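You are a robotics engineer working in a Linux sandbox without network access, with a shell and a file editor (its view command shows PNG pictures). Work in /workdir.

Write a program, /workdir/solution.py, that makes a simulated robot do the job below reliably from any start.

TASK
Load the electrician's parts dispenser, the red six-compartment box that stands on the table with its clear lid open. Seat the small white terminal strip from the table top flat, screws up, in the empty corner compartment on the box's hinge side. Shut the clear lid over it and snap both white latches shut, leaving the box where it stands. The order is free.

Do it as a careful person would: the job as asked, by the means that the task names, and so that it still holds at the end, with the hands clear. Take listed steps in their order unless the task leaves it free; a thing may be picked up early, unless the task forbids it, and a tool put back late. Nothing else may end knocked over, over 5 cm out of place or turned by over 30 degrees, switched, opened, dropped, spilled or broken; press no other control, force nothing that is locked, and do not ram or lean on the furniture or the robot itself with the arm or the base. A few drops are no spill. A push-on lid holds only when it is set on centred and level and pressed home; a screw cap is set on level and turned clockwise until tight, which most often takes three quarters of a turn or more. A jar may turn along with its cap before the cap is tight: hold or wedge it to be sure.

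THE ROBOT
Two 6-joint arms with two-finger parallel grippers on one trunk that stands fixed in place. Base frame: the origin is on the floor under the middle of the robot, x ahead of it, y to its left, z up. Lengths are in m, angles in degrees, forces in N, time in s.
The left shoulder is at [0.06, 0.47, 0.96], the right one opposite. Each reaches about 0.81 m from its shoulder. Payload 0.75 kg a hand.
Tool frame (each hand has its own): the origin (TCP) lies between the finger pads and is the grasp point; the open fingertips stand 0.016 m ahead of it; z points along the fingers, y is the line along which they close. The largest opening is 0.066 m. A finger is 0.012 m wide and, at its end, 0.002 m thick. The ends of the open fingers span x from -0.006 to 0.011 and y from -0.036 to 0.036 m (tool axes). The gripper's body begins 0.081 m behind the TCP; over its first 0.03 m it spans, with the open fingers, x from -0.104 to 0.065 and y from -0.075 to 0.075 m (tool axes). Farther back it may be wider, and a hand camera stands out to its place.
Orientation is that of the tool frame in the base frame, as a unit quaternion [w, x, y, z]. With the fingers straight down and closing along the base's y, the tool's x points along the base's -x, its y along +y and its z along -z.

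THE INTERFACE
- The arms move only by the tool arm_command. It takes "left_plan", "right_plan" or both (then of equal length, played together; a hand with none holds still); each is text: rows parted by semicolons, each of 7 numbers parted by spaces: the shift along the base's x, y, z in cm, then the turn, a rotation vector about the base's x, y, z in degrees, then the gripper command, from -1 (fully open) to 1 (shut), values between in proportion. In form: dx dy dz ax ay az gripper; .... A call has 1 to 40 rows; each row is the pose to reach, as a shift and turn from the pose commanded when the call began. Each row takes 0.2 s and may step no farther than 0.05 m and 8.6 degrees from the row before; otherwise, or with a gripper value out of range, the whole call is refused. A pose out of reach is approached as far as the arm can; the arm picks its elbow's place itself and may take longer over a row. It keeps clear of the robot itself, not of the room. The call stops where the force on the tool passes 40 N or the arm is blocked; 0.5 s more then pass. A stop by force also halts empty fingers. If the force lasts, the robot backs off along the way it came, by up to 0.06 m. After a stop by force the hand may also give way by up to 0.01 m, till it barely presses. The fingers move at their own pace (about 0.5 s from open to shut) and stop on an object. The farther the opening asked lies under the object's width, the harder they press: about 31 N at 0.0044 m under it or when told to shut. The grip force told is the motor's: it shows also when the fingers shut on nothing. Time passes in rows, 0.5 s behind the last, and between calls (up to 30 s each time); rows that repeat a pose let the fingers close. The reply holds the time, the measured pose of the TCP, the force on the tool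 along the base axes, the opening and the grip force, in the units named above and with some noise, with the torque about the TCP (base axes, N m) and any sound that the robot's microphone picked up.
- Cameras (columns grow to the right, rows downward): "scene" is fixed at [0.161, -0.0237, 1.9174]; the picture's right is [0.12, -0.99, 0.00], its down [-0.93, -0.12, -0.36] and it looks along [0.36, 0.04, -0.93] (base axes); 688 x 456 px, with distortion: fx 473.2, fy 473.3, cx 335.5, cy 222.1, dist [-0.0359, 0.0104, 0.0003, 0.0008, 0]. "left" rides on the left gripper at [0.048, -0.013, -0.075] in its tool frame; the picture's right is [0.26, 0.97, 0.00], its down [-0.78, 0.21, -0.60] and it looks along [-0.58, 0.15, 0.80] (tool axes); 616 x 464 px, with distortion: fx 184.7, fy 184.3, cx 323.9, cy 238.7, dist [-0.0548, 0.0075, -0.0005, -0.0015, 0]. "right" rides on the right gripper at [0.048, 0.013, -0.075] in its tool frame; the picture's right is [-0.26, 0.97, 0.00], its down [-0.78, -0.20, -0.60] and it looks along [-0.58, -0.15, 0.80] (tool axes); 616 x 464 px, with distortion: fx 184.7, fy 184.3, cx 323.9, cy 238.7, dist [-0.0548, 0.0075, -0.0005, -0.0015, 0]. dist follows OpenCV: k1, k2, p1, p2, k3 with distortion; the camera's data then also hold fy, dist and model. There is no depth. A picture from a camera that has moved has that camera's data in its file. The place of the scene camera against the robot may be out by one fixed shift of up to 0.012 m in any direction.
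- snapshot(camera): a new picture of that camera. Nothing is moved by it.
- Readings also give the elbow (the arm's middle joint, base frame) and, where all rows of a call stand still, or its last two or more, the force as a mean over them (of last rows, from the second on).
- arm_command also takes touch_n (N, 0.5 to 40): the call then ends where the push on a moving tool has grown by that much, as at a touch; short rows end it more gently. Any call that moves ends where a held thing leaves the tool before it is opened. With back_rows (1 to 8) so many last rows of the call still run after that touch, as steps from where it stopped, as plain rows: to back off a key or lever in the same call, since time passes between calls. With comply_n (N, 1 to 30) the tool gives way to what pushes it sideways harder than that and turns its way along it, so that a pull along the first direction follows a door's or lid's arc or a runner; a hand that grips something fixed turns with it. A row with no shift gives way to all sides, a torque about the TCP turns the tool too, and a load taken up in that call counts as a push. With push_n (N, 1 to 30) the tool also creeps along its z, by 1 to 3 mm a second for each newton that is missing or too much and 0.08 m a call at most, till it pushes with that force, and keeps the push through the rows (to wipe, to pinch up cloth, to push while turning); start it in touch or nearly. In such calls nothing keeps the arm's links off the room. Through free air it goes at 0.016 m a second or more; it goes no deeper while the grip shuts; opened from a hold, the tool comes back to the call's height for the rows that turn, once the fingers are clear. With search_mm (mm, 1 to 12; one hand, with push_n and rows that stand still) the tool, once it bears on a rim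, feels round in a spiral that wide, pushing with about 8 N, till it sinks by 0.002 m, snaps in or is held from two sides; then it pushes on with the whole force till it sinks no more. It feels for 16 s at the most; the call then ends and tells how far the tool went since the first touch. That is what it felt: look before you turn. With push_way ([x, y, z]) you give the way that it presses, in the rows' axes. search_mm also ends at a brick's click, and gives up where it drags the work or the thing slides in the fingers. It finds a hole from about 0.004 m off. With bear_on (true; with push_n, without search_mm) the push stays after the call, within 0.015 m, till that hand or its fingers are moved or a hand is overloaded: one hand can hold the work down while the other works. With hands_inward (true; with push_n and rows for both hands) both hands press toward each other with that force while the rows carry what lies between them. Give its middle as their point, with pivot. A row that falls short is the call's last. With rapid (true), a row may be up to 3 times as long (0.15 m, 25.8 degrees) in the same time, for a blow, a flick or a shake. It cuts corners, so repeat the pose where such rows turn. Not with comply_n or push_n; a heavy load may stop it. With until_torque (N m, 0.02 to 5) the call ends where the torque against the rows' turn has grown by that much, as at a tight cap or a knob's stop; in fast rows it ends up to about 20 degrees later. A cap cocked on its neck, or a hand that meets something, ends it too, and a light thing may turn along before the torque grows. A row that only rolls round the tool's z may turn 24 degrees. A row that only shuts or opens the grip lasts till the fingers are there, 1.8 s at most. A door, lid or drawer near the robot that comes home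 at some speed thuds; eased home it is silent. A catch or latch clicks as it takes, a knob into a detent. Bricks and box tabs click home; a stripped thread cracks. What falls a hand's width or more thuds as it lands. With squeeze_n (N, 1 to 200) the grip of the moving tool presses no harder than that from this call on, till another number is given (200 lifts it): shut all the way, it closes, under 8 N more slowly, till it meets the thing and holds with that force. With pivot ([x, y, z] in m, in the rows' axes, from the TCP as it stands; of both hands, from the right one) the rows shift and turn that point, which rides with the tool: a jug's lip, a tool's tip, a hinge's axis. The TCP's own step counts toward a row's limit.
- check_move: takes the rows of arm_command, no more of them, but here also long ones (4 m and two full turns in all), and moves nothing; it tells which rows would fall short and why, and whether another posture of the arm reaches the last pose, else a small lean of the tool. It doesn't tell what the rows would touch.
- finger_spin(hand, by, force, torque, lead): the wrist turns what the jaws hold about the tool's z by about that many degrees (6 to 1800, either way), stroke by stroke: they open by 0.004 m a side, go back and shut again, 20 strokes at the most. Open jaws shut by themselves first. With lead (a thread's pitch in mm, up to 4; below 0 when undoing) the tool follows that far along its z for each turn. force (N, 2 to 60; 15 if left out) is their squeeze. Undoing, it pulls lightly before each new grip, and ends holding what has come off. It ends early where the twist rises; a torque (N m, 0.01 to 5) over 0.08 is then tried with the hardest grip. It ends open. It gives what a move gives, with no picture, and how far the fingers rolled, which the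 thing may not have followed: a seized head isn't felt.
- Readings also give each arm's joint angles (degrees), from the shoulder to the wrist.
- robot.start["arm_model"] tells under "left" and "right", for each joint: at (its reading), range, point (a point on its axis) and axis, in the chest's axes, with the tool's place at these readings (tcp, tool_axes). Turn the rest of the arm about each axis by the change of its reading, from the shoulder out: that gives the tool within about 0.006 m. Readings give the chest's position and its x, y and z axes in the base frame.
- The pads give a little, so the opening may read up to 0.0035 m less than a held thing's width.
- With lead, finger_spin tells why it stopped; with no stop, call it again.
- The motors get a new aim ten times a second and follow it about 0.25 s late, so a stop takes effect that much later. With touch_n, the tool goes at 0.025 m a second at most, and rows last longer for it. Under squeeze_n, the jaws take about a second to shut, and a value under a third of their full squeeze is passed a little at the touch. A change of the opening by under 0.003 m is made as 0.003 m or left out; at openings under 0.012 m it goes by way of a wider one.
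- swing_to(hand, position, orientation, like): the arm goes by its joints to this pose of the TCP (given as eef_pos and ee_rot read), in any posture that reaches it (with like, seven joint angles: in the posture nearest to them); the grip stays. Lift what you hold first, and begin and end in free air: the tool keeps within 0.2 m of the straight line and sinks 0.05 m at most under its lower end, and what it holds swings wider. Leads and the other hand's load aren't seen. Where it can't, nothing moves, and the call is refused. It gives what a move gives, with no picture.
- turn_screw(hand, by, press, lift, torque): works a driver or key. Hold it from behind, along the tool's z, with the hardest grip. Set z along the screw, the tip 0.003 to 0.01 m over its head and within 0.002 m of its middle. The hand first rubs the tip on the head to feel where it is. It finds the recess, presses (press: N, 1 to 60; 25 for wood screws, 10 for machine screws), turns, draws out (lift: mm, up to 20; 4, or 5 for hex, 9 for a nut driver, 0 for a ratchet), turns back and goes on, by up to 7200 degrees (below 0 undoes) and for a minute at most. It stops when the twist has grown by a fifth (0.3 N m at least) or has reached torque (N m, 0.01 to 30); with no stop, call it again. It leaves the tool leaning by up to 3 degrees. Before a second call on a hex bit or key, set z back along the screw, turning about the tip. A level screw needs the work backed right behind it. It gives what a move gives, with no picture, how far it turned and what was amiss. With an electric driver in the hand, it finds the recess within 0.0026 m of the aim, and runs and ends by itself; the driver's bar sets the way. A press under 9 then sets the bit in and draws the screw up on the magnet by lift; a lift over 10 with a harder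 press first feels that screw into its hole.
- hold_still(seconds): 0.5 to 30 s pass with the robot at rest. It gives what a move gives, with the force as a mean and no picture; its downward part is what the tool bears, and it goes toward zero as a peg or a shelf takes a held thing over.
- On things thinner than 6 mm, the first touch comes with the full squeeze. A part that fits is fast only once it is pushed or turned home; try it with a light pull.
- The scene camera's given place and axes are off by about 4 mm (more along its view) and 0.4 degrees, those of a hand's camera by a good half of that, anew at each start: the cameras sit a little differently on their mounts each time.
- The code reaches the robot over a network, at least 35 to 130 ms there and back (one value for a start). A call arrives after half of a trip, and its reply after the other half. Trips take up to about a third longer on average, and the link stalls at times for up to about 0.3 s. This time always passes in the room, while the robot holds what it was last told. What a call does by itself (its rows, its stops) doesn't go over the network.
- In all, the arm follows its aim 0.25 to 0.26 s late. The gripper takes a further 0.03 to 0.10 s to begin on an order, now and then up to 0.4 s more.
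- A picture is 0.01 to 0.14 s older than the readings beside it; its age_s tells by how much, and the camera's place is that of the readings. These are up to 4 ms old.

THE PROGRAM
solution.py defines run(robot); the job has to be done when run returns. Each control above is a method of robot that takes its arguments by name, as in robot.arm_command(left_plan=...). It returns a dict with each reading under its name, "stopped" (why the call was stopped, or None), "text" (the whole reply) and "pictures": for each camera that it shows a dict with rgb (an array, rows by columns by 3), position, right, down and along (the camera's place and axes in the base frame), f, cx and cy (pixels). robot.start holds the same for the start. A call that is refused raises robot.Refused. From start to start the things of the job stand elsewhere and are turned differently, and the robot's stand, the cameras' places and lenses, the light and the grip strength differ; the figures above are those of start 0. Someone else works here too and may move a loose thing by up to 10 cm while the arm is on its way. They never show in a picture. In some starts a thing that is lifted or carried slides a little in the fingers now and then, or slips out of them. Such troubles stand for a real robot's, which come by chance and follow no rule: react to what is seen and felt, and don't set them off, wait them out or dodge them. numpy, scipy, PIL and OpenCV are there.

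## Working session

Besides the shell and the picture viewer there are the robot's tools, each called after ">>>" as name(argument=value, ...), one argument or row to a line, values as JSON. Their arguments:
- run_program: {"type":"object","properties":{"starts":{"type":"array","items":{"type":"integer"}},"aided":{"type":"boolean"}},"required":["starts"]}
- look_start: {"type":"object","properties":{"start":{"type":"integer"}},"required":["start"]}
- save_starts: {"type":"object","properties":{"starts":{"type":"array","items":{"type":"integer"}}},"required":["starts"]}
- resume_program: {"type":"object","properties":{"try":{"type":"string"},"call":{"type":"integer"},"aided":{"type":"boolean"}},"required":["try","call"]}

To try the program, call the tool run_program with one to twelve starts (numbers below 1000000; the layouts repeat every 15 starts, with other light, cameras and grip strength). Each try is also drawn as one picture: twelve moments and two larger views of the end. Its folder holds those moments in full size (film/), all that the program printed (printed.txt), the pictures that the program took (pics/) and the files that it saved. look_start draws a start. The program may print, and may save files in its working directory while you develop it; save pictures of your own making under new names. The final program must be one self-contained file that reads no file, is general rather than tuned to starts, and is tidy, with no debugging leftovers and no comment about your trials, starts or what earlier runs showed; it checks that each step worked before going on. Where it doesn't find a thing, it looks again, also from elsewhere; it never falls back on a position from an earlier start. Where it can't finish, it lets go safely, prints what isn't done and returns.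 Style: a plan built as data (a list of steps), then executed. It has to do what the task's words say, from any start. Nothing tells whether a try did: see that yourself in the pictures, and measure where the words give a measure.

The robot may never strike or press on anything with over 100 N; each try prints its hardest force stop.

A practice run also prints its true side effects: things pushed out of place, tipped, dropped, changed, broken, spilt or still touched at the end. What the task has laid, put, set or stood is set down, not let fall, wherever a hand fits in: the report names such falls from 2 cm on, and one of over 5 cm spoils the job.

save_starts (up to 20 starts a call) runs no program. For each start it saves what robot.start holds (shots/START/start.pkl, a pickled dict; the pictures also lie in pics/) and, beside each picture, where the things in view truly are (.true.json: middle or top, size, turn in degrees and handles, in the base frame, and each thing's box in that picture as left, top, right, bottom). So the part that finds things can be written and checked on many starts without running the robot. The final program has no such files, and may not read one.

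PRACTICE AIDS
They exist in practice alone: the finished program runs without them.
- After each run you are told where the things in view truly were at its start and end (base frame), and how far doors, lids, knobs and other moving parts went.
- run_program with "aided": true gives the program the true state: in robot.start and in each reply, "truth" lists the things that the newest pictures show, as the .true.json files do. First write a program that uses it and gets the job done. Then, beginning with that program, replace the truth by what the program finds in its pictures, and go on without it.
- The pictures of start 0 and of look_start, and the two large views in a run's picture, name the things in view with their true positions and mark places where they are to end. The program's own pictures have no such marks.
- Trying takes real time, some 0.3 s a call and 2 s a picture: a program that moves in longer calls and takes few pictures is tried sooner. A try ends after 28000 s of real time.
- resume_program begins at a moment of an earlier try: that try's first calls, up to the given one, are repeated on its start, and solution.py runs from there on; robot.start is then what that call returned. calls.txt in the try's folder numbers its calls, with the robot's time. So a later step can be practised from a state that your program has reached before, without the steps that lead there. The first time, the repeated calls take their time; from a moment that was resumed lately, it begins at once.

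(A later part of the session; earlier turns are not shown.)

```bash
cd /workdir/dev; f=../runs/033_start145/trace.txt; for r in "68 82" "134 145" "200 208" "293 301" "403 416"; do set -- $r; sed -n "/^$1 /,/^$2 /p" $f | grep -v track_box | sed -E 's/seat_strip>|lower_into_cell>//g; s/\| box \[[^]]*\]//; s/ang [^ ]* strip \[[^]]*\]//; s/stopped in row.*measured one/STOP/; s/ +/ /g; s/track_strip.*inbox/  seen/' | tr '\n' '~' | sed 's/~ miss/ miss/g' | tr '~' '\n' | cut -c1-200; echo; done
```

```text
68 follow l 117.8 [0.5658 0.0089 0.9711] w 0.0169 33.2 Fz -4.8 [0. 5.9 0. ] inbox [ 21. -53. 39.] y146.0 t5 miss [ 1.1 0.1 2.6 0. -0.3 -0.1] q [ 44. 49. 38. -7. 56. -170.]
   seen',([20.8,-54.6,39.6])) 0.4s
70 follow l 119.7 [0.5719 0.0004 0.955 ] w 0.0169 32.6 Fz -4.5 [0. 5.9 0. ] inbox [ 29. -62. 23.] y146.0 t6 miss [-0.3 -0.7 0.8 -0.3 -0.1 0.2] q [ 44. 53. 33. -7. 57. -170.]
   seen',([29.5,-62.9,24.2])) 0.5s
72 follow l 121.6 [ 0.5757 -0.0061 0.9457] w 0.0169 32.7 Fz -4.9 [0. 5.9 0. ] inbox [ 34. -68. 15.] y145.0 t6 miss [-0.4 -1.5 0.8 -0.2 0.1 -0. ] q [ 44. 57. 27. -7. 60. -170.]
   seen',([33.7,-69.1,15.9])) 0.5s
74 lower>follow l 123.4 [ 0.5762 -0.0039 0.9448] w 0.0169 33.2 Fz -7.1 [0. 5.9 0. ] inbox [ 34. -66. 14.] y145.0 t5 miss [-0. 1.1 8.6 -0.6 -0.6 -0.2] q [ 44. 57. 27. -7. 60. -171.]
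75 lower>follow l 124.1 [ 0.5786 -0.0064 0.9394] w 0.0169 32.7 Fz -2.7 [0. 5.9 0. ] inbox [ 37. -69. 8.] y145.0 t5 miss [ 2.6 -1.7 7.1 -0.7 -0.7 -0.1] q [ 44. 59. 25. -7. 60. -170.]
76 lower>follow l 124.9 [ 0.5754 -0.0029 0.9209] w 0.0169 32.5 Fz -4.0 [0. 5.9 0. ] inbox [ 35. -65. -10.] y146.0 t4 miss [-0.5 1.6 -7.3 0.8 0.7 0.5] q [ 44. 61. 23. -7. 62. -170.]
   seen',([35.3,-66.5,-8.5])) 0.3s
78 lower>follow l 126.3 [ 0.5747 -0.0048 0.924 ] w 0.0169 32.9 Fz -2.7 [0. 5.9 0. ] inbox [ 34. -67. -8.] y146.0 t4 miss [ 0.4 -0.5 7.1 -0.3 -0.2 0.1] q [ 44. 61. 23. -7. 63. -170.]
79 lower>follow l 127.1 [ 0.5745 -0.0052 0.9229] w 0.0169 33.3 Fz 1.3 [0. 5.9 0. ] inbox [ 34. -68. -8.] y146.0 t4 miss [ 0.3 -1.2 10.1 -0.7 -0.5 0.3] q [ 44. 60. 24. -7. 62. -170.]
   seen',([34.5,-69.,-7.5])) 0.4s
81 withdraw>follow l 128.9 [ 0.577 -0.0078 0.9447] w 0.0169 32.9 Fz 2.0 [0. 5.9 0. ] inbox [ 35. -70. 14.] y145.0 t5 miss [-0.1 -0.3 -1.4 0.1 0.1 -0. ] q [ 44. 59. 23. -7. 62. -170.]
82 follow l 130.4 [ 0.5684 -0.0006 0.9515] w 0.0169 33.0 Fz -0.5 STOP [0. 5.9 0. ] inbox [ 26. -63. 19.] y146.0 t5



293 lower>follow l 506.8 [ 0.5771 -0.0077 0.9377] w 0.0169 32.8 Fz -3.2 [ 0. 5.9 -0.5] inbox [ 35. -69. 4.] y148.0 t4 miss [ 0.5 -2.7 -2. -0.5 -0.6 -0.1] q [ 45. 58. 26. -10. 59. -166.]
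294 lower>follow l 507.6 [ 0.5759 -0.0067 0.9363] w 0.0169 32.9 Fz -0.7 [ 0. 5.9 -0.5] inbox [ 33. -68. 3.] y148.0 t4 miss [-0.5 -1.9 0.6 -0.3 -0. -0.2] q [ 45. 59. 25. -10. 60. -166.]
295 lower>follow l 508.3 [ 0.5751 -0.0055 0.9329] w 0.0169 32.9 Fz 0.3 [ 0. 5.9 -0.5] inbox [ 33. -67. -0.] y148.0 t4 miss [-1.1 -0.9 1.3 -0.3 0.1 -0.3] q [ 45. 59. 26. -9. 60. -166.]
296 lower>follow l 509.1 [ 0.5759 -0.0047 0.9329] w 0.0169 32.7 Fz -2.0 [ 0. 5.9 -0.5] inbox [ 33. -66. -0.] y148.0 t4 miss [-0.2 -0.3 5.3 -0.2 -0.2 0.1] q [ 45. 59. 25. -10. 61. -166.]
   seen',([33.9,-66.3,0.])) 0.3s
298 lower>follow l 510.7 [ 0.5772 -0.0054 0.9399] w 0.0169 33.2 Fz -4.7 [ 0. 5.9 -0.5] inbox [ 34. -66. 7.] y148.0 t4 miss [ 2.3 -0.9 19.6 -1.2 -1.2 0.2] q [ 45. 60. 22. -10. 63. -166.]
   seen',([34.,-66.7,4.5])) 0.5s
300 withdraw>follow l 513.0 [ 0.5785 -0.0046 0.9471] w 0.0169 32.9 Fz -4.3 [ 0. 5.9 -0.5] inbox [ 35. -66. 14.] y148.0 t4 miss [ 0.3 0.1 -2.1 -0.1 0.2 -0.1] q [ 45. 58. 25. -10. 61. -165.]
301 follow l 514.5 [ 0.5709 -0.0033 0.9573] w 0.0169 33.3 Fz 6.0 STOP [ 0. 5.9 -0.5] inbox [ 27. -64. 22.] y148.0 t5

403 follow l 708.7 [ 0.5739 -0.0028 0.957 ] w 0.0169 32.8 Fz -6.7 [ 0.1 5.9 -1.4] inbox [ 32. -63. 24.] y-34.0 t11 miss [ 3.3 -3.1 1. -0.9 -0.8 -0.2] q [ 44. 54. 32. -7. 57. -169.]
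   seen',([31.8,-64.1,24.1])) 0.5s
405 follow l 710.7 [ 0.5755 -0.0066 0.9462] w 0.0169 32.7 Fz -5.7 [ 0.1 5.9 -1.4] inbox [ 34. -67. 13.] y-33.0 t10 miss [ 0.5 -1.3 -1.1 -0.3 0.2 0.3] q [ 45. 57. 26. -8. 60. -169.]
   seen',([34.3,-68.3,14.5])) 0.3s
407 lower>follow l 712.2 [ 0.5763 -0.0074 0.947 ] w 0.0169 33.2 Fz -4.8 [ 0.1 5.9 -1.4] inbox [ 35. -68. 14.] y-34.0 t11 miss [ 1.7 -2.3 8.9 -1.5 -1.1 -0.3] q [ 44. 57. 26. -7. 59. -169.]
408 lower>follow l 713.4 [ 0.576 -0.0092 0.9327] w 0.0169 32.5 Fz -3.2 [ 0.1 5.9 -1.4] inbox [ 35. -69. 1.] y-33.0 t10 miss [ 1.6 -4.4 -1.4 -0.4 -0.4 0.3] q [ 45. 60. 23. -8. 61. -169.]
409 lower>follow l 714.1 [ 0.5733 -0.0053 0.9301] w 0.0169 33.2 Fz -5.6 [ 0.1 5.9 -1.4] inbox [ 33. -67. -2.] y-34.0 t8 miss [-1. -0.6 0.2 0.1 0.3 -0.1] q [ 45. 60. 23. -7. 63. -170.]
410 lower>follow l 715.0 [ 0.5746 -0.0035 0.9271] w 0.0169 33.0 Fz -1.1 [ 0.1 5.9 -1.4] inbox [ 35. -64. -5.] y-33.0 t8 miss [0.5 0.9 1.2 0.1 0.1 0.2] q [ 44. 60. 24. -7. 62. -169.]
   seen',([34.5,-65.4,-4.7])) 0.4s
412 lower>follow l 716.7 [ 0.5725 -0.0053 0.9248] w 0.0169 33.3 Fz 1.3 [ 0.1 5.9 -1.4] inbox [ 33. -67. -8.] y-33.0 t8 miss [-0.6 -0.4 5.5 -0.2 -0.4 0.3] q [ 45. 60. 25. -8. 62. -169.]
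413 lower>follow l 717.6 [ 0.5726 -0.0043 0.9127] w 0.0169 32.7 Fz 3.5 [ 0.1 5.9 -1.4] inbox [ 33. -66. -19.] y-34.0 t7 miss [-0.3 0.4 -2.6 0.2 0.2 -0.2] q [ 45. 60. 25. -7. 61. -170.]
414 lower>follow l 718.4 [ 0.573 -0.0046 0.9121] w 0.0169 32.8 Fz -0.4 [ 0. 5.5 -0.9] inbox [ 34. -67. -20.] y-34.0 t7 miss [ 0.3 -0.1 0.9 -0.1 -0.1 0.1] q [ 45. 61. 25. -7. 61. -169.]
415 lower>follow l 719.1 [ 0.5732 -0.0052 0.9116] w 0.0169 33.1 Fz 13.1 [ 0. 5.5 -0.9] inbox [ 34. -68. -21.] y-33.0 t8 miss [ 0.7 -1. 4.4 -0.7 -0.5 0.4] q [ 45. 60. 26. -7. 61. -169.]
   seen',([35.7,-68.3,-20.1])) 0.4s
417 leave_cell>grip l 721.6 [ 0.573 -0.0057 0.9119] w 0.0227 0.1 Fz 8.3 [ 0. 5.5 -0.5] inbox [ 35. -71. -30.] y-32.0 t5
418 leave_cell>grip l 722.9 [ 0.5731 -0.0056 0.9119] w 0.0227 0.1 Fz 8.8 
419 leave_cell>withdraw>follow l 724.5 [0.5638 0.0001 0.9267] w 0.0198 0.0 Fz 1.9 [ 0. 5.5 -0.5] inbox [ 35. -71. -30.] y-32.0 t6 miss [ 0.1 -0.5 -1.7 0. 0.3 0.1] q [ 45. 55. 34. -8. 58. -168.]
421 leave_cell>withdraw>follow l 727.3 [0.543 0.0153 0.9522] w 0.0198 0.1 Fz 1.8 [ 0. 5.5 -0.5] inbox [ 35. -71. -30.] y-32.0 t6 miss [ 1.2 0.1 -17.8 0.9 0.8 0.2] q [ 45. 46. 45. -8. 57. -167.]
   seen',([36.1,-71.3,-29.5])) 1.4s
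423 look_over_box>go>travel>swing l 731.0 [0.2474 0.2802 1.169 ] w 0.0198 0.1 Fz 9.2 
424 look_over_box>go>travel>swing l 735.5 [0.2367 0.2734 1.1686] w 0.0198 0.0 Fz 6.7 
425 look_over_box>go>travel>swing l 737.5 [0.4297 0.05 0.999 ] w 0.0198 0.0 Fz -3.2 
426 look_over_box>go>follow l 738.8 [0.4298 0.0463 0.9898] w 0.0659 0.2 Fz -2.7  miss [-0.6 -0.3 -1.6 0.3 0.2 -0.1] q [ 48. 21. 80. 2. 48. 130.]
428 shut_lid>grip l 740.9 [0.4304 0.0447 0.9903] w 0.0439 0.0 Fz 1.7 
429 shut_lid>travel>swing l 742.9 [0.2369 0.2706 1.1687] w 0.0439 0.0 Fz 9.4 
430 shut_lid>travel>swing l 744.4 [0.319 0.4259 1.1695] w 0.0439 0.0 Fz 1.6 
431 shut_lid>travel>swing l 746.4 [0.5924 0.2252 1.0891] w 0.0439 0.0 Fz -4.4 
433 shut_lid>follow l 747.7 [0.5914 0.2117 1.0544] w 0.0439 0.1 Fz 5.9  miss [ 2.2 -2.8 1.1 -0.6 0.1 0.3] q [11. 27. 73. 63. 60. 92.]
435 shut_lid>follow l 749.1 [0.5976 0.1906 1.0445] w 0.0439 0.0 Fz -3.6  miss [ 1.8 -0.8 4.7 0.6 -1.7 -0.5] q [13. 30. 69. 62. 59. 92.]
437 shut_lid>follow l 750.9 [0.6067 0.1616 1.0271] w 0.0439 0.0 Fz -3.7  miss [0.9 1. 1.6 0.2 0.2 0.1] q [16. 34. 65. 61. 56. 95.]
438 shut_lid>follow l 752.0 [0.5816 0.1625 1.025 ] w 0.0241 0.5 Fz 0.4 [ 1.4 3.6 -0.4] inbox [ 35. -71. -30.] y-32.0 t4 miss [-0.7 0.5 -1.3 0. 0.4 0.4] q [17. 29. 75. 64. 54. 80.]
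440 shut_lid>follow l 754.6 [0.5388 0.1623 1.0222] w 0.0241 0.1 Fz 0.1 [ 2.3 1.6 -0.4] inbox [ 35. -72. -30.] y-32.0 t3 miss [-2.3 1.9 -1.4 -0. 0.3 0.4] q [19. 21. 88. 68. 49. 50.]
442 shut_lid>follow l 757.0 [0.5033 0.1624 1.0012] w 0.0241 0.1 Fz -2.3 [ 3.2 0.8 -0.9] inbox [ 36. -71. -30.] y-32.0 t3 miss [-0.2 2. -1.5 0. 0.3 0.3] q [ 20. 17. 100. 74. 45. 22.]
444 shut_lid>follow l 759.7 [0.4741 0.166 0.9514] w 0.0241 0.0 Fz 5.1 [ 3.7 0.2 -0.9] inbox [ 36. -71. -30.] y-32.0 t3 miss [-0.6 2.2 -2.5 0. 0.2 0.6] q [ 21. 17. 110. 86. 42. -21.]
446 shut_lid>follow l 763.9 [0.4748 0.2072 0.9478] w 0.0241 0.1 Fz -5.5 thud [ 3.7 0.2 -0.9] inbox [ 36. -71. -30.] y-32.0 t3 miss [-1. 2.6 -1.8 0.2 0.1 0.5] q [ 15. 15. 113. 85. 47. -30.]
447 shut_lid>follow l 765.5 [0.4458 0.2198 1.0311] w 0.0241 0.1 Fz -9.0  miss [-0.9 0.2 1.1 -0. 0. 0.5] q [ 15. 2. 114. 73. 49. -13.]
448 look_over_box>go>travel>swing l 767.7 [0.3162 0.4022 1.1635] w 0.0241 0.0 Fz -9.3 
449 look_over_box>go>travel>swing l 770.2 [0.2236 0.263 1.1665] w 0.0241 0.0 Fz -4.1 
450 look_over_box>go>travel>swing l 772.3 [0.4049 0.0421 0.9788] w 0.0241 0.1 Fz 4.1 
451 shut_lid>look_over_box>go>follow l 773.5 [0.4016 0.0438 0.9648] w 0.0655 0.0 Fz 4.2  miss [-2. 1.8 -1.3 -0.1 0.2 -0.2] q [ 52. 20. 87. -2. 43. 131.]
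453 snap_latch>go>follow l 775.0 [0.4237 0.0402 0.9722] w 0.0655 0.0 Fz -1.7  miss [-0.8 2.4 -0.5 0.4 0.4 0.2] q [ 51. 22. 83. -7. 43. 134.]
455 snap_latch>follow l 777.0 [0.4387 0.0271 0.946 ] w 0.0655 0.0 Fz -0.7  miss [ 0.7 0.4 -1.9 -0. 0.1 0.1] q [ 51. 26. 81. -7. 40. 135.]
457 snap_latch>follow l 778.6 [0.4446 0.0163 0.9285] w 0.0655 0.1 Fz -0.8  miss [ 0.4 -0.8 -0.6 -0.1 0.1 0.1] q [ 51. 30. 79. -7. 39. 135.]
459 snap_latch>follow l 780.1 [0.4476 0.0113 0.927 ] w 0.0655 0.4 Fz 2.9 [3.2 0. 0. ] inbox [ 36. -71. -30.] y-32.0 t3 miss [ 1.2 -0.9 5.4 -0.5 -0.4 0.2] q [ 51. 31. 77. -7. 38. 135.]
460 snap_latch>pinch_latch>follow l 781.1 [0.4478 0.0108 0.9263] w 0.0659 1.2 Fz 16.2  miss [ 1.4 -1.4 4.7 -0.7 -0.5 0.2] q [ 51. 31. 78. -7. 38. 135.]
461 snap_latch>pinch_latch>follow l 782.0 [0.4493 0.0108 0.928 ] w 0.0587 2.6 Fz 8.5 [ 3.2 0. -0.5] inbox [ 36. -71. -30.] y-32.0 t3 miss [-0.6 -1. 4.5 -0.5 -0.5 -0.3] q [ 51. 31. 77. -7. 38. 134.]
462 snap_latch>pinch_latch>follow l 783.0 [0.4517 0.0107 0.93 ] w 0.054 1.1 Fz 8.0 [ 3.2 -0. -0.5] inbox [ 36. -71. -31.] y-32.0 t3 miss [-0. -0.7 4. -0.4 -0.3 0. ] q [ 50. 32. 74. -3. 43. 132.]
463 snap_latch>pinch_latch>follow l 784.0 [0.4535 0.0111 0.9313] w 0.0508 1.7 Fz 9.6 [ 3.2 0. -0.9] inbox [ 36. -70. -30.] y-32.0 t3 miss [-0.2 0. 3.5 -0.1 -0.5 -0.2] q [ 50. 33. 71. -1. 46. 130.]
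464 snap_latch>pinch_latch>follow l 784.9 [0.4547 0.0113 0.9324] w 0.0464 3.1 Fz 11.7 [ 3.2 0. -0.5] inbox [ 36. -71. -30.] y-32.0 t3 miss [-0.9 0.5 3.3 -0.2 -0.5 -0.3] q [ 49. 33. 70. -0. 47. 130.]
465 snap_latch>pinch_latch>follow l 785.9 [0.4557 0.0117 0.933 ] w 0.0439 4.3 Fz 14.5 [ 3.2 -0. -0.9] inbox [ 37. -70. -31.] y-32.0 t3 miss [-1.4 1. 2.9 -0.1 -0.2 -0.3] q [ 49. 34. 69. 1. 49. 129.]
466 snap_latch>pinch_latch>follow l 787.3 [0.457 0.0124 0.9339] w 0.0436 10.6 Fz 15.1 [ 3.2 -0. -0.9] inbox [ 37. -71. -30.] y-32.0 t3 miss [-0.9 2. 2.3 0.3 0.1 -0.4] q [ 48. 36. 65. 4. 54. 128.]
467 snap_latch>pinch_latch>follow l 788.3 [0.4582 0.0129 0.9351] w 0.041 11.1 Fz 15.9 click [ 3.2 -0. -0.9] inbox [ 36. -71. -30.] y-32.0 t3 miss [-0.2 2.6 2.3 0.2 -0. -0.3] q [ 47. 37. 62. 6. 57. 128
468 snap_latch>pinch_latch>grip l 789.8 [0.4582 0.0122 0.9345] w 0.0439 2.6 Fz 21.2 [ 3.2 0. -0.9] inbox [ 36. -71. -30.] y-32.0 t3
469 snap_latch>pinch_latch>follow l 790.9 [0.46 0.01 0.9349] w 0.0432 0.1 Fz -1.9 [ 3.3 -0. -0.5] inbox [ 36. -71. -30.] y-32.0 t3 miss [ 1.8 -2.2 0.4 -0.4 0. 0.8] q [ 47. 38. 61. 6. 57. 129.]
470 snap_latch>pinch_latch>follow l 792.1 [0.457 0.0121 0.936 ] w 0.05 0.0 Fz 0.6 [ 3.3 0. -0.5] inbox [ 36. -71. -30.] y-32.0 t3 miss [-1.7 -0.1 -4.3 0.5 0.3 -0.1] q [ 47. 37. 61. 6. 58. 129.]
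471 snap_latch>withdraw>follow l 793.8 [0.4477 0.0272 0.9717] w 0.05 0.0 Fz 0.8  miss [ 0. -0.8 -5.3 0.3 0.7 -0. ] q [ 47. 32. 63. 6. 62. 129.]
473 snap_latch>go>travel>swing l 796.0 [0.2414 0.2741 1.1692] w 0.05 0.1 Fz 9.8 
474 snap_latch>go>travel>swing l 796.9 [0.2626 0.2991 1.1689] w 0.05 0.1 Fz 11.0 
475 snap_latch>go>travel>swing l 799.1 [0.4315 0.1575 0.9987] w 0.05 0.0 Fz 7.9 
476 snap_latch>go>follow l 800.3 [0.4282 0.159 0.9856] w 0.0659 0.0 Fz 5.9  miss [-2. 1.7 -0. -0.1 0. 0.1] q [ 40. 6. 103. 1. 38. 120.]
478 snap_latch>follow l 802.1 [0.439 0.1438 0.9523] w 0.0659 0.1 Fz -1.4  miss [-0.3 -0.4 -2.2 0.1 0.2 0.3] q [ 40. 12. 102. 2. 34. 119.]
480 snap_latch>follow l 803.8 [0.4455 0.1325 0.9354] w 0.0659 0.1 Fz 0.1  miss [-1. -0.8 0.3 -0.3 0.3 -0.1] q [ 40. 15. 101. 3. 32. 117.]
482 snap_latch>follow l 805.2 [0.4493 0.1298 0.9318] w 0.0659 0.1 Fz 3.9 [2.3 0.9 0. ] inbox [ 36. -72. -30.] y-32.0 t3 miss [ 0.5 0.7 2.9 -0.2 -0.5 -0.1] q [ 40. 16. 100. 3. 31. 117.]
483 snap_latch>pinch_latch>follow l 806.2 [0.4497 0.129 0.9317] w 0.0659 0.0 Fz 4.8 [2.8 0.2 0. ] inbox [ 35. -72. -30.] y-32.0 t3 miss [ 0.9 -0.1 2.8 -0.1 -0.3 -0.2] q [ 40. 16. 100. 3. 31. 117.]
484 snap_latch>pinch_latch>follow l 807.1 [0.4517 0.1273 0.9327] w 0.0583 1.3 Fz 7.6 [ 2.3 -0. 0.5] inbox [ 34. -72. -31.] y-31.0 t3 miss [-0.6 -1.4 2. -0.1 -0.3 -0.2] q [ 40. 16. 99. 3. 32. 117.]
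485 snap_latch>pinch_latch>follow l 808.1 [0.4545 0.1277 0.9347] w 0.0547 0.9 Fz 7.2 [2.3 0.4 0.5] inbox [ 36. -72. -30.] y-31.0 t3 miss [ 0.3 -0.6 1.5 0.3 -0.2 -0.6] q [ 40. 18. 96. 6. 36. 115.]
486 snap_latch>pinch_latch>follow l 809.0 [0.4565 0.1277 0.9361] w 0.05 0.8 Fz 9.1 [2.3 0.4 0.9] inbox [ 34. -72. -30.] y-31.0 t3 miss [ 0.3 -0.3 1.1 0.1 -0.1 -0.4] q [ 39. 18. 94. 8. 39. 114.]
487 snap_latch>pinch_latch>follow l 810.0 [0.4577 0.1278 0.937 ] w 0.0468 1.9 Fz 12.1 [2.3 0.5 0.5] inbox [ 36. -71. -30.] y-31.0 t3 miss [-0.4 0.1 0.8 0.1 -0.2 -0.4] q [ 39. 19. 93. 8. 41. 114.]
488 snap_latch>pinch_latch>follow l 811.0 [0.4589 0.1281 0.9377] w 0.0436 2.9 Fz 13.2 [2.3 0.4 0.9] inbox [ 35. -72. -30.] y-31.0 t3 miss [-0.7 0.6 0.5 0.3 -0. -0.4] q [ 38. 19. 92. 9. 43. 114.]
489 snap_latch>pinch_latch>follow l 811.9 [0.4598 0.1288 0.9392] w 0.0421 8.0 Fz 14.8 [2.3 0.4 0.9] inbox [ 35. -72. -30.] y-31.0 t3 miss [-0.7 1.5 0.6 0.2 0.1 -0.2] q [ 38. 20. 89. 11. 47. 114.]
490 snap_latch>pinch_latch>follow l 813.4 [0.4615 0.1297 0.94 ] w 0.0414 14.0 Fz 15.3 [1.8 1.5 0.9] inbox [ 36. -72. -30.] y-31.0 t2 miss [ 0.5 2.6 0.1 0.2 0.1 -0.1] q [ 37. 22. 86. 12. 51. 114.]
491 snap_latch>pinch_latch>follow l 814.4 [0.4612 0.1296 0.9409] w 0.0385 12.8 Fz 16.0 click [2.3 0.5 0.5] inbox [ 36. -71. -30.] y-31.0 t2 miss [-0.3 2.7 -0.2 0.3 -0.1 -0.4] q [ 36. 23. 84. 13. 54. 1
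492 snap_latch>pinch_latch>grip l 815.7 [0.4603 0.1289 0.94 ] w 0.0414 2.9 Fz 16.2 [2.3 0.5 1.4] inbox [ 35. -72. -30.] y-30.0 t2
493 snap_latch>pinch_latch>follow l 816.9 [0.4626 0.1281 0.9408] w 0.0407 0.0 Fz -1.8 [1.8 1.1 1.4] inbox [ 35. -72. -30.] y-30.0 t2 miss [ 2.3 -0.8 0.8 -0. -0.1 0.8] q [ 36. 23. 83. 13. 55. 114.]
494 snap_latch>pinch_latch>follow l 818.0 [0.4607 0.1309 0.9439] w 0.0497 0.1 Fz -9.0 [2.8 0.2 1.4] inbox [ 34. -73. -30.] y-30.0 t3 miss [-1. 0.7 -2.5 0.2 0.5 -0.1] q [ 36. 23. 83. 14. 56. 114.]
495 snap_latch>withdraw>follow l 819.9 [0.4542 0.1462 0.9843] w 0.0497 0.0 Fz -8.3  miss [-0.1 -0.1 -1.4 0.1 -0.1 -0.3] q [ 35. 18. 82. 13. 61. 114.]
497 clear_hands>park>withdraw>follow l 822.7 [0.444 0.1699 1.0493] w 0.0497 0.0 Fz -8.2  miss [-0.4 0.9 -0.1 -0.1 -0.2 -0.2] q [ 33. 13. 78. 13. 71. 115.]
498 clear_hands>park>travel>swing l 824.2 [0.2826 0.3242 1.1692] w 0.0497 0.0 Fz 9.8 
499 clear_hands>park>travel>swing l 825.7 [0.196 0.2423 1.1686] w 0.0497 0.1 Fz 11.5 
500 clear_hands>park>travel>swing l 827.2 [0.2496 0.1503 1.2009] w 0.0497 0.0 Fz -19.8 
>>>> Done: the strip is seated, the lid is shut and both latches have clicked.
```

```bash
cd /workdir; ls; ls src dev; wc -l src/*; cat dev/build.sh; cat src/p1_head.py
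```

```text
crop.py
dev
mont.py
pics
runs
shots
solution.py
src
start0
summ.py
dev:
an1.py
an10.py
an11.py
an12.py
an13.py
an2.py
an3.py
an4.py
an5.py
an6.py
an7.py
an8.py
an9.py
base.py
boxfit.py
build.sh
ctl.py
e1.py
e10.py
e11.py
e2.py
e3.py
e4.py
e5.py
e6.py
e7.py
e8.py
e9.py
ed.py
fing.py
lat.py
lay.py
mk.sh
mkset.py
moved.py
mv.py
noscene.py
pics.py
pm.py
rel.py
src_021
src_024
src_027
src_029
src_033
sum.py
t1.py
t10.py
t11.py
t12.py
t13.py
t14.py
t15.py
t16.py
t17.py
t18.py
t19.py
t2.py
t20.py
t21.py
t22.py
t23.py
t24.py
t25.py
t26.py
t27.py
t28.py
t29.py
t3.py
t30.py
t31.py
t32.py
t33.py
t34.py
t35.py
t36.py
t37.py
t38.py
t39.py
t4.py
t40.py
t41.py
t42.py
t43.py
t44.py
t45.py
t46.py
t47.py
t48.py
t49.py
t5.py
t50.py
t51.py
t52.py
t53.py
t54.py
t55.py
t6.py
t7.py
t8.py
t9.py
tip.py
tip2.py
tr.sh
tv.py
vis.py
wrap.py

src:
p1_head.py
p2_vision.py
p3_arm.py
p4_grasp.py
p5_job.py
  137 src/p1_head.py
  433 src/p2_vision.py
  182 src/p3_arm.py
  173 src/p4_grasp.py
  475 src/p5_job.py
 1400 total
#!/bin/bash
cat /workdir/src/p*.py > /workdir/solution.py
[ "$1" = final ] || cat /workdir/dev/wrap.py "$@" >> /workdir/solution.py
python3 -c "import ast;ast.parse(open('/workdir/solution.py').read())"
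"""Load the parts dispenser: seat the terminal strip, shut the lid and snap both latches.

The scene camera tells roughly where things are. Every contact is then aimed with a hand
camera, from the posture in which it is made, because the arms' readings are only approximate.
Lengths are in m, angles in degrees, forces in N.
"""
import itertools
from collections import namedtuple
from contextlib import suppress

import cv2
import numpy as np
from scipy.ndimage import gaussian_filter, map_coordinates
from scipy.optimize import least_squares
from scipy.spatial.transform import Rotation

# The box. Origin in the middle of the rim, x toward the hinge, z up.
BOX_X, BOX_Y, BOX_HEIGHT = .07, .1, .04
WALL, DIVIDER, DIVIDER_Y = .0027, .0013, .0326
CELL_X, CELL_Y, CELL_HALF, FLOOR = .0343, .0656, .032, -.038
HINGE, LID_LENGTH = np.array([.071, 0, .0015]), .145
LATCH_X, LATCH_Y, LATCH_Z, LATCH_LENGTH = -.0705, .062, -.018, .027

# The strip. Origin in the middle of its screw heads, x along it, z up.
STRIP_LENGTH, STRIP_WIDTH, STRIP_HEIGHT = .06, .018, .015
PITCH = .01
SCREWS = PITCH * np.array([[i - 2.5, j - .5, 0] for i in range(6) for j in range(2)])

# The gripper, in the tool frame.
FULL_OPENING = .066
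TIP = np.array([.0024, 0, .016])
TIP_CORNER = np.array([-.0022, 0, .016])

UP = np.array([0., 0., 1.])


class Trouble(Exception):
    """A step did not work; it may be tried again."""


class Stopped(Trouble):
    """The robot ended a move early. Near full stretch the joints' friction alone can bring that about."""


# ---------------------------------------------------------------- geometry

def norm(v):
    return float(np.linalg.norm(v))


def unit(v):
    return np.asarray(v, float) / norm(v)


def turn(vector):
    return Rotation.from_rotvec(np.radians(vector)).as_matrix()


def turn_of(R):
    return np.degrees(Rotation.from_matrix(R).as_rotvec())


def about(axis, angle):
    """Rotation about the x, y or z axis."""
    i, j = {'x': (1, 2), 'y': (2, 0), 'z': (0, 1)}[axis]
    R = np.eye(3)
    R[i, i] = R[j, j] = np.cos(np.radians(angle))
    R[j, i] = np.sin(np.radians(angle))
    R[i, j] = -R[j, i]
    return R


def heading(v):
    return float(np.degrees(np.arctan2(v[1], v[0])))


def wrap(angle):
    return (angle + 180) % 360 - 180


def angle_between(a, b):
    return float(np.degrees(np.arccos(np.clip(unit(a) @ unit(b), -1, 1))))


def corner(a, b, c):
    """The angle of a triangle between its sides a and b."""
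    return float(np.degrees(np.arccos(np.clip((a * a + b * b - c * c) / (2 * a * b), -1, 1))))


def leaning(azimuth, tilt):
    """Tool orientation with the fingertips leaning toward an azimuth and the camera ahead."""
    return about('z', azimuth) @ about('y', -tilt) @ about('x', 180)


class Pose:
    def __init__(self, p=(0, 0, 0), R=np.eye(3)):
        self.p, self.R = np.array(p, float), R

    def __matmul__(self, other):
        if isinstance(other, Pose):
            return Pose(self @ other.p, self.R @ other.R)
        return self.p + np.asarray(other, float) @ self.R.T

    def inverse(self):
        return Pose(-self.p @ self.R, self.R.T)

    def shifted(self, shift):
        return Pose(self.p + shift, self.R)

    def backed(self, distance):
        return self.shifted(-distance * self.R[:, 2])

    def levelled(self):
        return Pose(self.p, about('z', heading(self.R[:, 0])))

    def nudged(self, change):
        return Pose(self.p + change[:3], turn(change[3:]) @ self.R)

    def change_to(self, other):
        return np.r_[other.p - self.p, turn_of(other.R @ self.R.T)]

    def steps_to(self, other, step, turn_step):
        change = self.change_to(other)
        count = int(max(norm(change[:3]) / step, norm(change[3:]) / turn_step)) + 1
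        return [self.nudged(change * k / count) for k in range(1, count + 1)]


def route(corners, step):
    """Poses in short steps along straight ways through some poses."""
    return corners[:1] + [pose for a, b in zip(corners, corners[1:]) for pose in a.steps_to(b, step, 5)]


def tool_at(point, R, part=TIP):
    """The tool pose that brings a part of the gripper to a point."""
    return Pose(point - R @ part, R)
```

```bash
cd /workdir; cat src/p3_arm.py
```

```text
# ---------------------------------------------------------------- the arms

UPPER_ARM, FOREARM, HAND, ELBOW_OFFSET = .3059, .3, .1997, 11.31
JOINT_RANGE = np.array([[-170, -100, 2, -174.5, 6, -174.5], [170, 68, 160, 174.5, 125, 174.5]])
SPARE_A_DEGREE = .0015
FOLDED, LOOKOUT = [-15, 85, 0, 110], [10, 55, 0, 90, 170]
STIFFNESS = np.array([4, 4, 4, 1, 1.5, 1])  # N m a degree
DEAD_BAND = np.array([.05, .12, .12, .1, .12, .2])


class Arm:
    """An arm with its gripper and camera. Its soft joints are aimed ahead of their goals."""

    def __init__(self, robot, side):
        self.robot, self.side = robot, side
        self.mirror = np.array([-1, 1, 1, -1, 1, -1]) if side == 'left' else np.ones(6)
        self.shoulder = np.array([.06, -.47 * self.mirror[0], .96])
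        self.heard = ''
        self.read(robot.start)
        self.home, self.opening = self.pose, FULL_OPENING
        self.aim, self.load, self.trim = self.joints(self.pose), np.zeros(6), np.zeros((2, 6))
        self.camera = self.pose.inverse() @ View(robot.start['pictures'][side]).camera
        self.mount = np.zeros(3)

    def read(self, reply):
        rotation = Rotation.from_quat(np.roll(reply[self.side + '_ee_rot'], -1))
        self.pose = Pose(reply[self.side + '_eef_pos'], rotation.as_matrix())
        self.width = reply[self.side + '_gripper_width']
        self.heard += str(reply.get('heard') or '')

    def place(self, joints):
        """The tool pose at these joint angles."""
        base, shoulder, elbow, roll, bend, spin = joints * self.mirror
        upper = about('z', base) @ about('y', shoulder + ELBOW_OFFSET)
        fore = about('z', base) @ about('y', shoulder + elbow)
        R = fore @ about('z', roll) @ about('y', bend) @ about('z', spin)
        return Pose(self.shoulder + UPPER_ARM * upper[:, 2] + FOREARM * fore[:, 2] + HAND * R[:, 2], R)

    def joints(self, pose):
        """The joint angles for a tool pose, with the elbow up."""
        wrist = pose @ (-HAND * UP) - self.shoulder
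        base, slope, span = heading(wrist), angle_between(wrist, UP), norm(wrist)
        upper = slope - corner(UPPER_ARM, span, FOREARM)
        fore = slope + corner(FOREARM, span, UPPER_ARM)
        R = (about('z', base) @ about('y', fore)).T @ pose.R
        return self.mirror * [base, upper - ELBOW_OFFSET, fore - upper + ELBOW_OFFSET,
                              heading(R[:, 2]), angle_between(R[:, 2], UP), heading([-R[2, 0], R[2, 1]])]

    def slack(self, pose):
        """How much farther the arm could stretch."""
        return UPPER_ARM + FOREARM - .001 - norm(pose @ (-HAND * UP) - self.shoulder)

    def spare(self, poses):
        """The reach that is left over as the arm goes through poses; below 0 if it cannot."""
        slack = min(map(self.slack, poses))
        if slack < -.005:
            return slack
        joints = np.array([self.joints(pose) for pose in poses])
        if (abs(np.diff(joints, axis=0)) > 120).any():
            return -1.
        return min(slack, SPARE_A_DEGREE * np.minimum(joints - JOINT_RANGE[0], JOINT_RANGE[1] - joints).min())

    def lead(self, joints, way):
        """How far each joint's aim has to lie from its goal, for sag and for friction."""
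        radius = norm((self.place(joints).p - self.shoulder)[:2])
        sag = np.array([0, -.3 - 1.85 * radius, -.55, 0, 0, 0])
        friction = np.array([.18, .35 + 1.3 * radius, .45, .17, .3, .3])
        return sag + way * friction + (way < 0) * self.trim[0] + (way > 0) * self.trim[1]

    def pressing(self, joints, force):
        """The further change of aim that makes the tool press down with a force."""
        heights = np.array([self.place(joints + change).p[2] for change in .01 * np.eye(6)])
        return -force * (heights - self.place(joints).p[2]) / np.radians(.01) / STIFFNESS

    def follow(self, path, opening=None, step=.02, press=0, rest=0, free=True):
        """Go through poses. With free, nothing is touched, so what is missed trims the lead."""
        poses = route([self.pose, *path], step)
        if self.spare(poses) < -.005:
            raise Trouble('a pose is out of reach')
        self.opening = self.opening if opening is None else opening
        aim, passed, way = self.aim - self.load, self.joints(self.pose), np.zeros(6)
        self.load, rows = self.pressing(passed, press), [self.place(self.aim)]
        for goal in map(self.joints, poses[1:]):
            moves = abs(goal - passed) > DEAD_BAND
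            way, passed = np.where(moves, np.sign(goal - passed), way), np.where(moves, goal, passed)
            aim = np.clip(np.where(way != 0, goal + self.lead(goal, way), aim), *JOINT_RANGE)
            rows += rows[-1].steps_to(self.place(aim + self.load), step + .012, 8)
        self.play(rows + rows[-1:] * rest)
        if free and self.slack(self.pose) > .012:
            miss = .6 * np.clip(goal - self.joints(self.pose), -.6, .6)
            self.trim = np.clip(self.trim + miss * [way < 0, way > 0], -1, 1)

    def play(self, rows):
        """Send rows of poses; the first is the pose that is commanded now."""
        grip = 1 - 2 * self.opening / FULL_OPENING
        for first in range(0, len(rows) - 1, 40):
            start, *part = rows[first:first + 41]
            changes = (start.change_to(row) * [100, 100, 100, 1, 1, 1] for row in part)
            plan = ';'.join(' '.join(f'{value:.3f}' for value in (*change, grip)) for change in changes)
            reply = self.robot.arm_command(**{self.side + '_plan': plan})
            self.read(reply)
            if reply['stopped']:
                joints = self.joints(self.pose)
                self.aim, self.load = joints + self.lead(joints, np.zeros(6)), np.zeros(6)
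                raise Stopped(f'the {self.side} arm was stopped: {reply["stopped"]}')
            self.aim = self.joints(part[-1])

    def grip(self, opening):
        self.opening = opening
        self.play([self.place(self.aim)] * 5)

    def swing(self, joints):
        aim = joints + self.lead(joints, np.zeros(6))
        pose = self.place(aim)
        reply = self.robot.swing_to(hand=self.side, position=pose.p.tolist(), like=np.insert(aim, 2, 0).tolist(),
                                    orientation=np.roll(Rotation.from_matrix(pose.R).as_quat(), 1).tolist())
        self.read(reply)
        self.aim, self.load = aim, np.zeros(6)
        if reply['stopped']:
            raise Stopped(f'the {self.side} arm was stopped: {reply["stopped"]}')

    def folded(self, pose):
        joints = self.joints(pose)
        return np.array([joints[0], *FOLDED, joints[5]])

    def travel(self, pose):
        """Go to a far pose by way of the folded posture, high and near the robot."""
        if self.spare([pose]) < 0:
            raise Trouble('a pose is out of reach')
        for joints in (self.folded(self.pose), self.folded(pose), self.joints(pose)):
            if abs(joints - self.joints(self.pose)).max() > 5:
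                self.swing(joints)

    def go(self, pose, opening=None):
        """Go to a pose in free air, straight if it is near."""
        if abs(self.joints(pose) - self.joints(self.pose)).max() > 30:
            self.travel(pose)
        self.follow([pose], opening)

    def withdraw(self, pose):
        """Go away from the work to a pose, setting off anew where the move is stopped."""
        for _ in range(3):
            with suppress(Stopped):
                return self.follow([pose], step=.008, free=False)
        raise Trouble(f'the {self.side} arm cannot withdraw')

    def park(self, back=0.):
        """Take the hand out of the way, first backing it out along its fingers."""
        if norm(self.pose.p - self.home.p) > .03:
            for pose in (self.pose.backed(back), self.pose.backed(back / 2)):
                if back and self.spare([pose]) > 0:
                    self.withdraw(pose)
                    break
            self.travel(self.home)

    def lower(self, poses, lag):
        """Go down through poses till something makes the hand lag this far behind."""
        for pose in poses:
            if pose.p[2] < self.pose.p[2]:
                with suppress(Stopped):
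                    self.follow([pose], free=False)
            if self.pose.p[2] - pose.p[2] > lag:
                return

    def look(self):
        view = View(self.robot.snapshot(camera=self.side)['pictures'][self.side])
        self.pose = view.camera @ self.camera.inverse()
        view.camera = view.camera.shifted(self.pose.R @ self.mount)
        return view

    def calibrate(self):
        """Measure how the camera sits, turning the hand till the open fingers show against something light."""
        for bend, spin in ((0, 0), (30, 0), (15, 70), (15, -70), (50, 0), (30, 140), (30, -140)):
            if bend:
                self.swing(self.folded(self.home) * [1, 1, 1, 1, 1, 0] + [0, 0, 0, 0, -bend, spin])
            change = measure_mount(self.look(), self.pose)
            if change is not None:
                self.mount = self.mount + change
                return
        raise Trouble(f'the {self.side} camera does not show the fingers clearly')
```

```bash
cd /workdir; cat src/p4_grasp.py
```

```text
# ---------------------------------------------------------------- choosing grasps

HOVER, GRASP_HEIGHT, GRASP_AHEAD, NOSE_UP = .1, .004, .018, 11
GRASP_OPENING, LOOSE, AMPLE, ENTRY = .04, .021, .02, .014
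STRIP_LEVEL = -.034  # the screw heads on the table, from the middle of the rim
STRIP_MIDDLE = np.array([0, 0, -STRIP_HEIGHT / 2])
STRIP_CORNERS = np.array(list(itertools.product((-.03, 0, .03), (-.009, .009), (-STRIP_HEIGHT, 0))))
BOX_BLOCKS = np.array([[[-BOX_X, -BOX_Y, -.05], [.075, BOX_Y, 0]],
                       [[-.098, -.076, -.03], [-BOX_X, -.048, .006]],
                       [[-.098, .048, -.03], [-BOX_X, .076, .006]],
                       [[.066, -BOX_Y, 0], [.08, BOX_Y, LID_LENGTH]]])


def gripper_hull(opening):
    """Points on the fingers, their rail and the cameras, in the tool frame."""
    points = []
    for s in (-1, 1):
        for depth in np.arange(0, .076, .015):
            y = s * (opening / 2 + min(.003 + .4 * depth, .027))
            points += [[TIP[0] + k * min(.0046 + .35 * depth, .028), y, TIP[2] - depth] for k in (-1, 1)]
        points += itertools.product((-.018, .018), (s * .05, s * .075), (-.075, -.098))
        points += [[x, s * .021, z] for x, z in ((.066, -.082), (.05, -.066), (-.05, -.095),
                                                 (-.08, -.096), (-.104, -.102), (-.107, -.13))]
    return np.array(points)


def clearance(box, poses, points):
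    """How near to the box and its open lid some points come as they ride through poses."""
    local = box.inverse() @ np.concatenate([pose @ points for pose in poses])
    outside = np.maximum(np.maximum(BOX_BLOCKS[:, :1] - local, local - BOX_BLOCKS[:, 1:]), 0)
    return np.linalg.norm(outside, axis=2).min()


class Grasp:
    """A way to hold the strip: across its width (side about 0 or 180) or end to end (side 90 or 270)."""

    def __init__(self, arm, side, tilt, ahead=0., roll=0, swivel=0):
        self.arm, self.side = arm, side
        along, across = about('z', side)[:2, 0]
        endwise = side % 180 == 90
        self.opening = FULL_OPENING if endwise else GRASP_OPENING
        self.widths = (.055, .063) if endwise else (.013, .021 + .018 * abs(across))
        height = GRASP_HEIGHT - STRIP_HEIGHT + .0046 * abs(np.sin(np.radians(tilt)))
        self.tool = tool_at([ahead * np.sign(along), 0, height], leaning(side, tilt))
        self.roll = Pose(STRIP_MIDDLE, about('z', swivel) @ turn(-roll * self.tool.R[:, 1])) @ Pose(-STRIP_MIDDLE)
        self.hull = gripper_hull(self.opening)
        # Leaning back, the camera sees the screws at a shallow angle; end to end, the fingers have little play.
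        self.awkwardness = .0002 * max(tilt, -2.5 * tilt) + .015 * abs(across)

    def margin(self, box, strip):
        """The reach and room to spare as the hand comes to the strip and leaves it."""
        poses = [(strip @ self.tool).backed(k * HOVER) for k in (0, .3, .6, 1)]
        spare = self.arm.spare(poses)
        if spare < 0:
            return spare
        low, high = self.arm.joints(poses[-1]), self.arm.folded(poses[-1])
        poses += [self.arm.place(low + k * (high - low)) for k in (.12, .24, .36)]
        return min(spare, clearance(box, poses, self.hull) - .003, AMPLE)

    def carrying_margin(self, box, way):
        """The reach and room to spare as the hand takes the strip along a way."""
        strips = route(way, .02)
        tools = [strip @ self.tool for strip in strips]
        return min(self.arm.spare(tools), clearance(box, tools, self.hull) - .003,
                   clearance(box, strips, STRIP_CORNERS) - .002)


def over_cell(arm, box, point, middle, azimuth, slack):
    """The steepest tool pose, clear of the lid and with this slack, that holds the strip's middle at a point."""
    hull, steep, flat, found = gripper_hull(STRIP_WIDTH), 31, 52, None
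    while flat - steep > .01:
        tilt = (steep + flat) / 2
        tool = tool_at(point, leaning(azimuth, tilt), middle)
        if (tool @ hull)[:, 0].max() < HINGE[0] - .004 and arm.slack(box @ tool) > slack:
            flat, found = tilt, box @ tool
        else:
            steep = tilt
    return found


def cell_entry(arm, box, cell, middle, azimuth):
    """Tool poses down in the cell and over it, between which the elbow stays as it is; or None."""
    low = over_cell(arm, box, cell - .022 * UP, middle, azimuth, .005)
    high = low and over_cell(arm, box, cell + ENTRY * UP, middle, azimuth, arm.slack(low))
    return high and (low, high)


def carrying_way(start, above):
    """Tool poses from a grasp to over the cell, so high that even a dangling strip clears the box."""
    end = above.backed(.066)
    return [start.backed(.035), start.backed((start.p[2] - end.p[2]) / start.R[2, 2]), end]


def seatings(arm, box, cell):
    """The best azimuths for the strip across the cell, each with its tilt and its tool pose above."""
    middle, found = Grasp(arm, 0, 36 - NOSE_UP, GRASP_AHEAD).tool.inverse() @ STRIP_MIDDLE, []
    for azimuth in range(-50, -29, 2):
        low, high = cell_entry(arm, box, cell, middle, azimuth) or (None, None)
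        if low and arm.spare([high.backed(.066), high, low]) > .0025:
            tilt = angle_between(low.R[:, 2], -box.R[:, 2])
            found.append((tilt + .04 * (azimuth + 40) ** 2, azimuth, tilt, high))
    return [seating[1:] for seating in sorted(found) if seating[0] < min(found)[0] + 2.5]


def seating_grasp(arm, box, strip, options):
    """The best grasp with which the strip can go straight into the cell: merit, grasp and azimuth."""
    best = 0, None, None
    for (azimuth, tilt, above), side, change in itertools.product(options, (0, 180), (0, 3, -3, 6)):
        grasp = Grasp(arm, side, tilt - NOSE_UP + change, GRASP_AHEAD)
        tool = strip @ grasp.tool
        merit = grasp.margin(box, strip) * (1 - .03 * abs(change))
        if merit > best[0] and abs(wrap(heading(tool.R[:, 0]) - heading(above.R[:, 0]))) < 75:
            lifting = grasp.carrying_margin(box, [strip, strip.shifted(-HOVER * tool.R[:, 2])])
            if lifting > .004 and arm.spare(route(carrying_way(tool, above), .03)) > 0:
                best = merit, grasp, azimuth
    return best


def table_shifts(box, xs, ys):
    """Shifts from the box to spots on the table around it."""
    return [about('z', heading(box.R[:, 0])) @ [x, y, STRIP_LEVEL] for x in xs for y in ys]


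def staging_places(arm, box, options):
    """Places on the table from which the strip can go into the cell: merit, shift from the box and yaw."""
    shifts = table_shifts(box, (-.07, -.095, -.12), (-.16, -.185, -.21, -.23))
    for shift, offset in itertools.product(shifts, (-30, -18, 18, 30)):
        yaw = heading(box.p + shift - arm.shoulder) + offset
        merit = seating_grasp(arm, box, Pose(box.p + shift, about('z', yaw)), options)[0]
        if merit > .006:
            yield from ((merit - .03 * norm(shift[:2]), shift, yaw + flip) for flip in (0, 180))


def rolling_places(box, grasps):
    """Places on the table where the strip can be rolled over with one of these grasps."""
    shifts = table_shifts(box, (-.11, -.135), (-.13, -.165, -.2, -.225))
    for shift, grasp, offset in itertools.product(shifts, grasps, (0, 25, -25, 180, 155, 205)):
        yaw = heading(box.p + shift - grasp.arm.shoulder) + offset
        strip = Pose(box.p + shift, about('z', yaw))
        merit = min(grasp.margin(box, strip), grasp.margin(box, strip @ grasp.roll))
        if merit > .012:
            yield 3 * merit - .03 * norm(shift[:2]), shift, yaw


def roomy_places(box, strip):
    """Places near the strip, as it is turned now, with room around them."""
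    for azimuth in range(0, 360, 30):
        end = strip.shifted(.06 * about('z', azimuth)[:, 0])
        if clearance(box, [end], STRIP_CORNERS) > .04:
            yield -.5 * norm(end.p - box @ [-.14, -.2, 0]), end.p - box.p, heading(strip.R[:, 0])


def staging_move(grasps, box, strip, places):
    """One of these grasps and a way just over the table that take the strip to one of these places; or None."""
    moves = []
    for grasp, margin in [(grasp, grasp.margin(box, strip)) for grasp in grasps]:
        for merit, shift, yaw in places if margin > 0 else []:
            end = Pose([*(box.p + shift)[:2], strip.p[2]], about('z', yaw - heading(strip.R[:, 0])) @ strip.R)
            spare = min(grasp.arm.spare([end @ grasp.roll @ grasp.tool]), AMPLE)
            if spare > .003:
                moves.append((merit + 2 * margin + spare - grasp.awkwardness, grasp, end @ grasp.roll))
    for lift in (.016, .075, .005):
        found = []
        for merit, grasp, end in sorted(moves, key=lambda move: -move[0])[:100]:
            way = [strip, strip.shifted(lift * UP), end.shifted(lift * UP), end]
            margin = min(grasp.margin(box, end), grasp.carrying_margin(box, way))
            if margin > .002:
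                found.append((merit + 2 * margin, grasp, way))
        if found:
            return max(found, key=lambda move: move[0])[1:]
    return None
```

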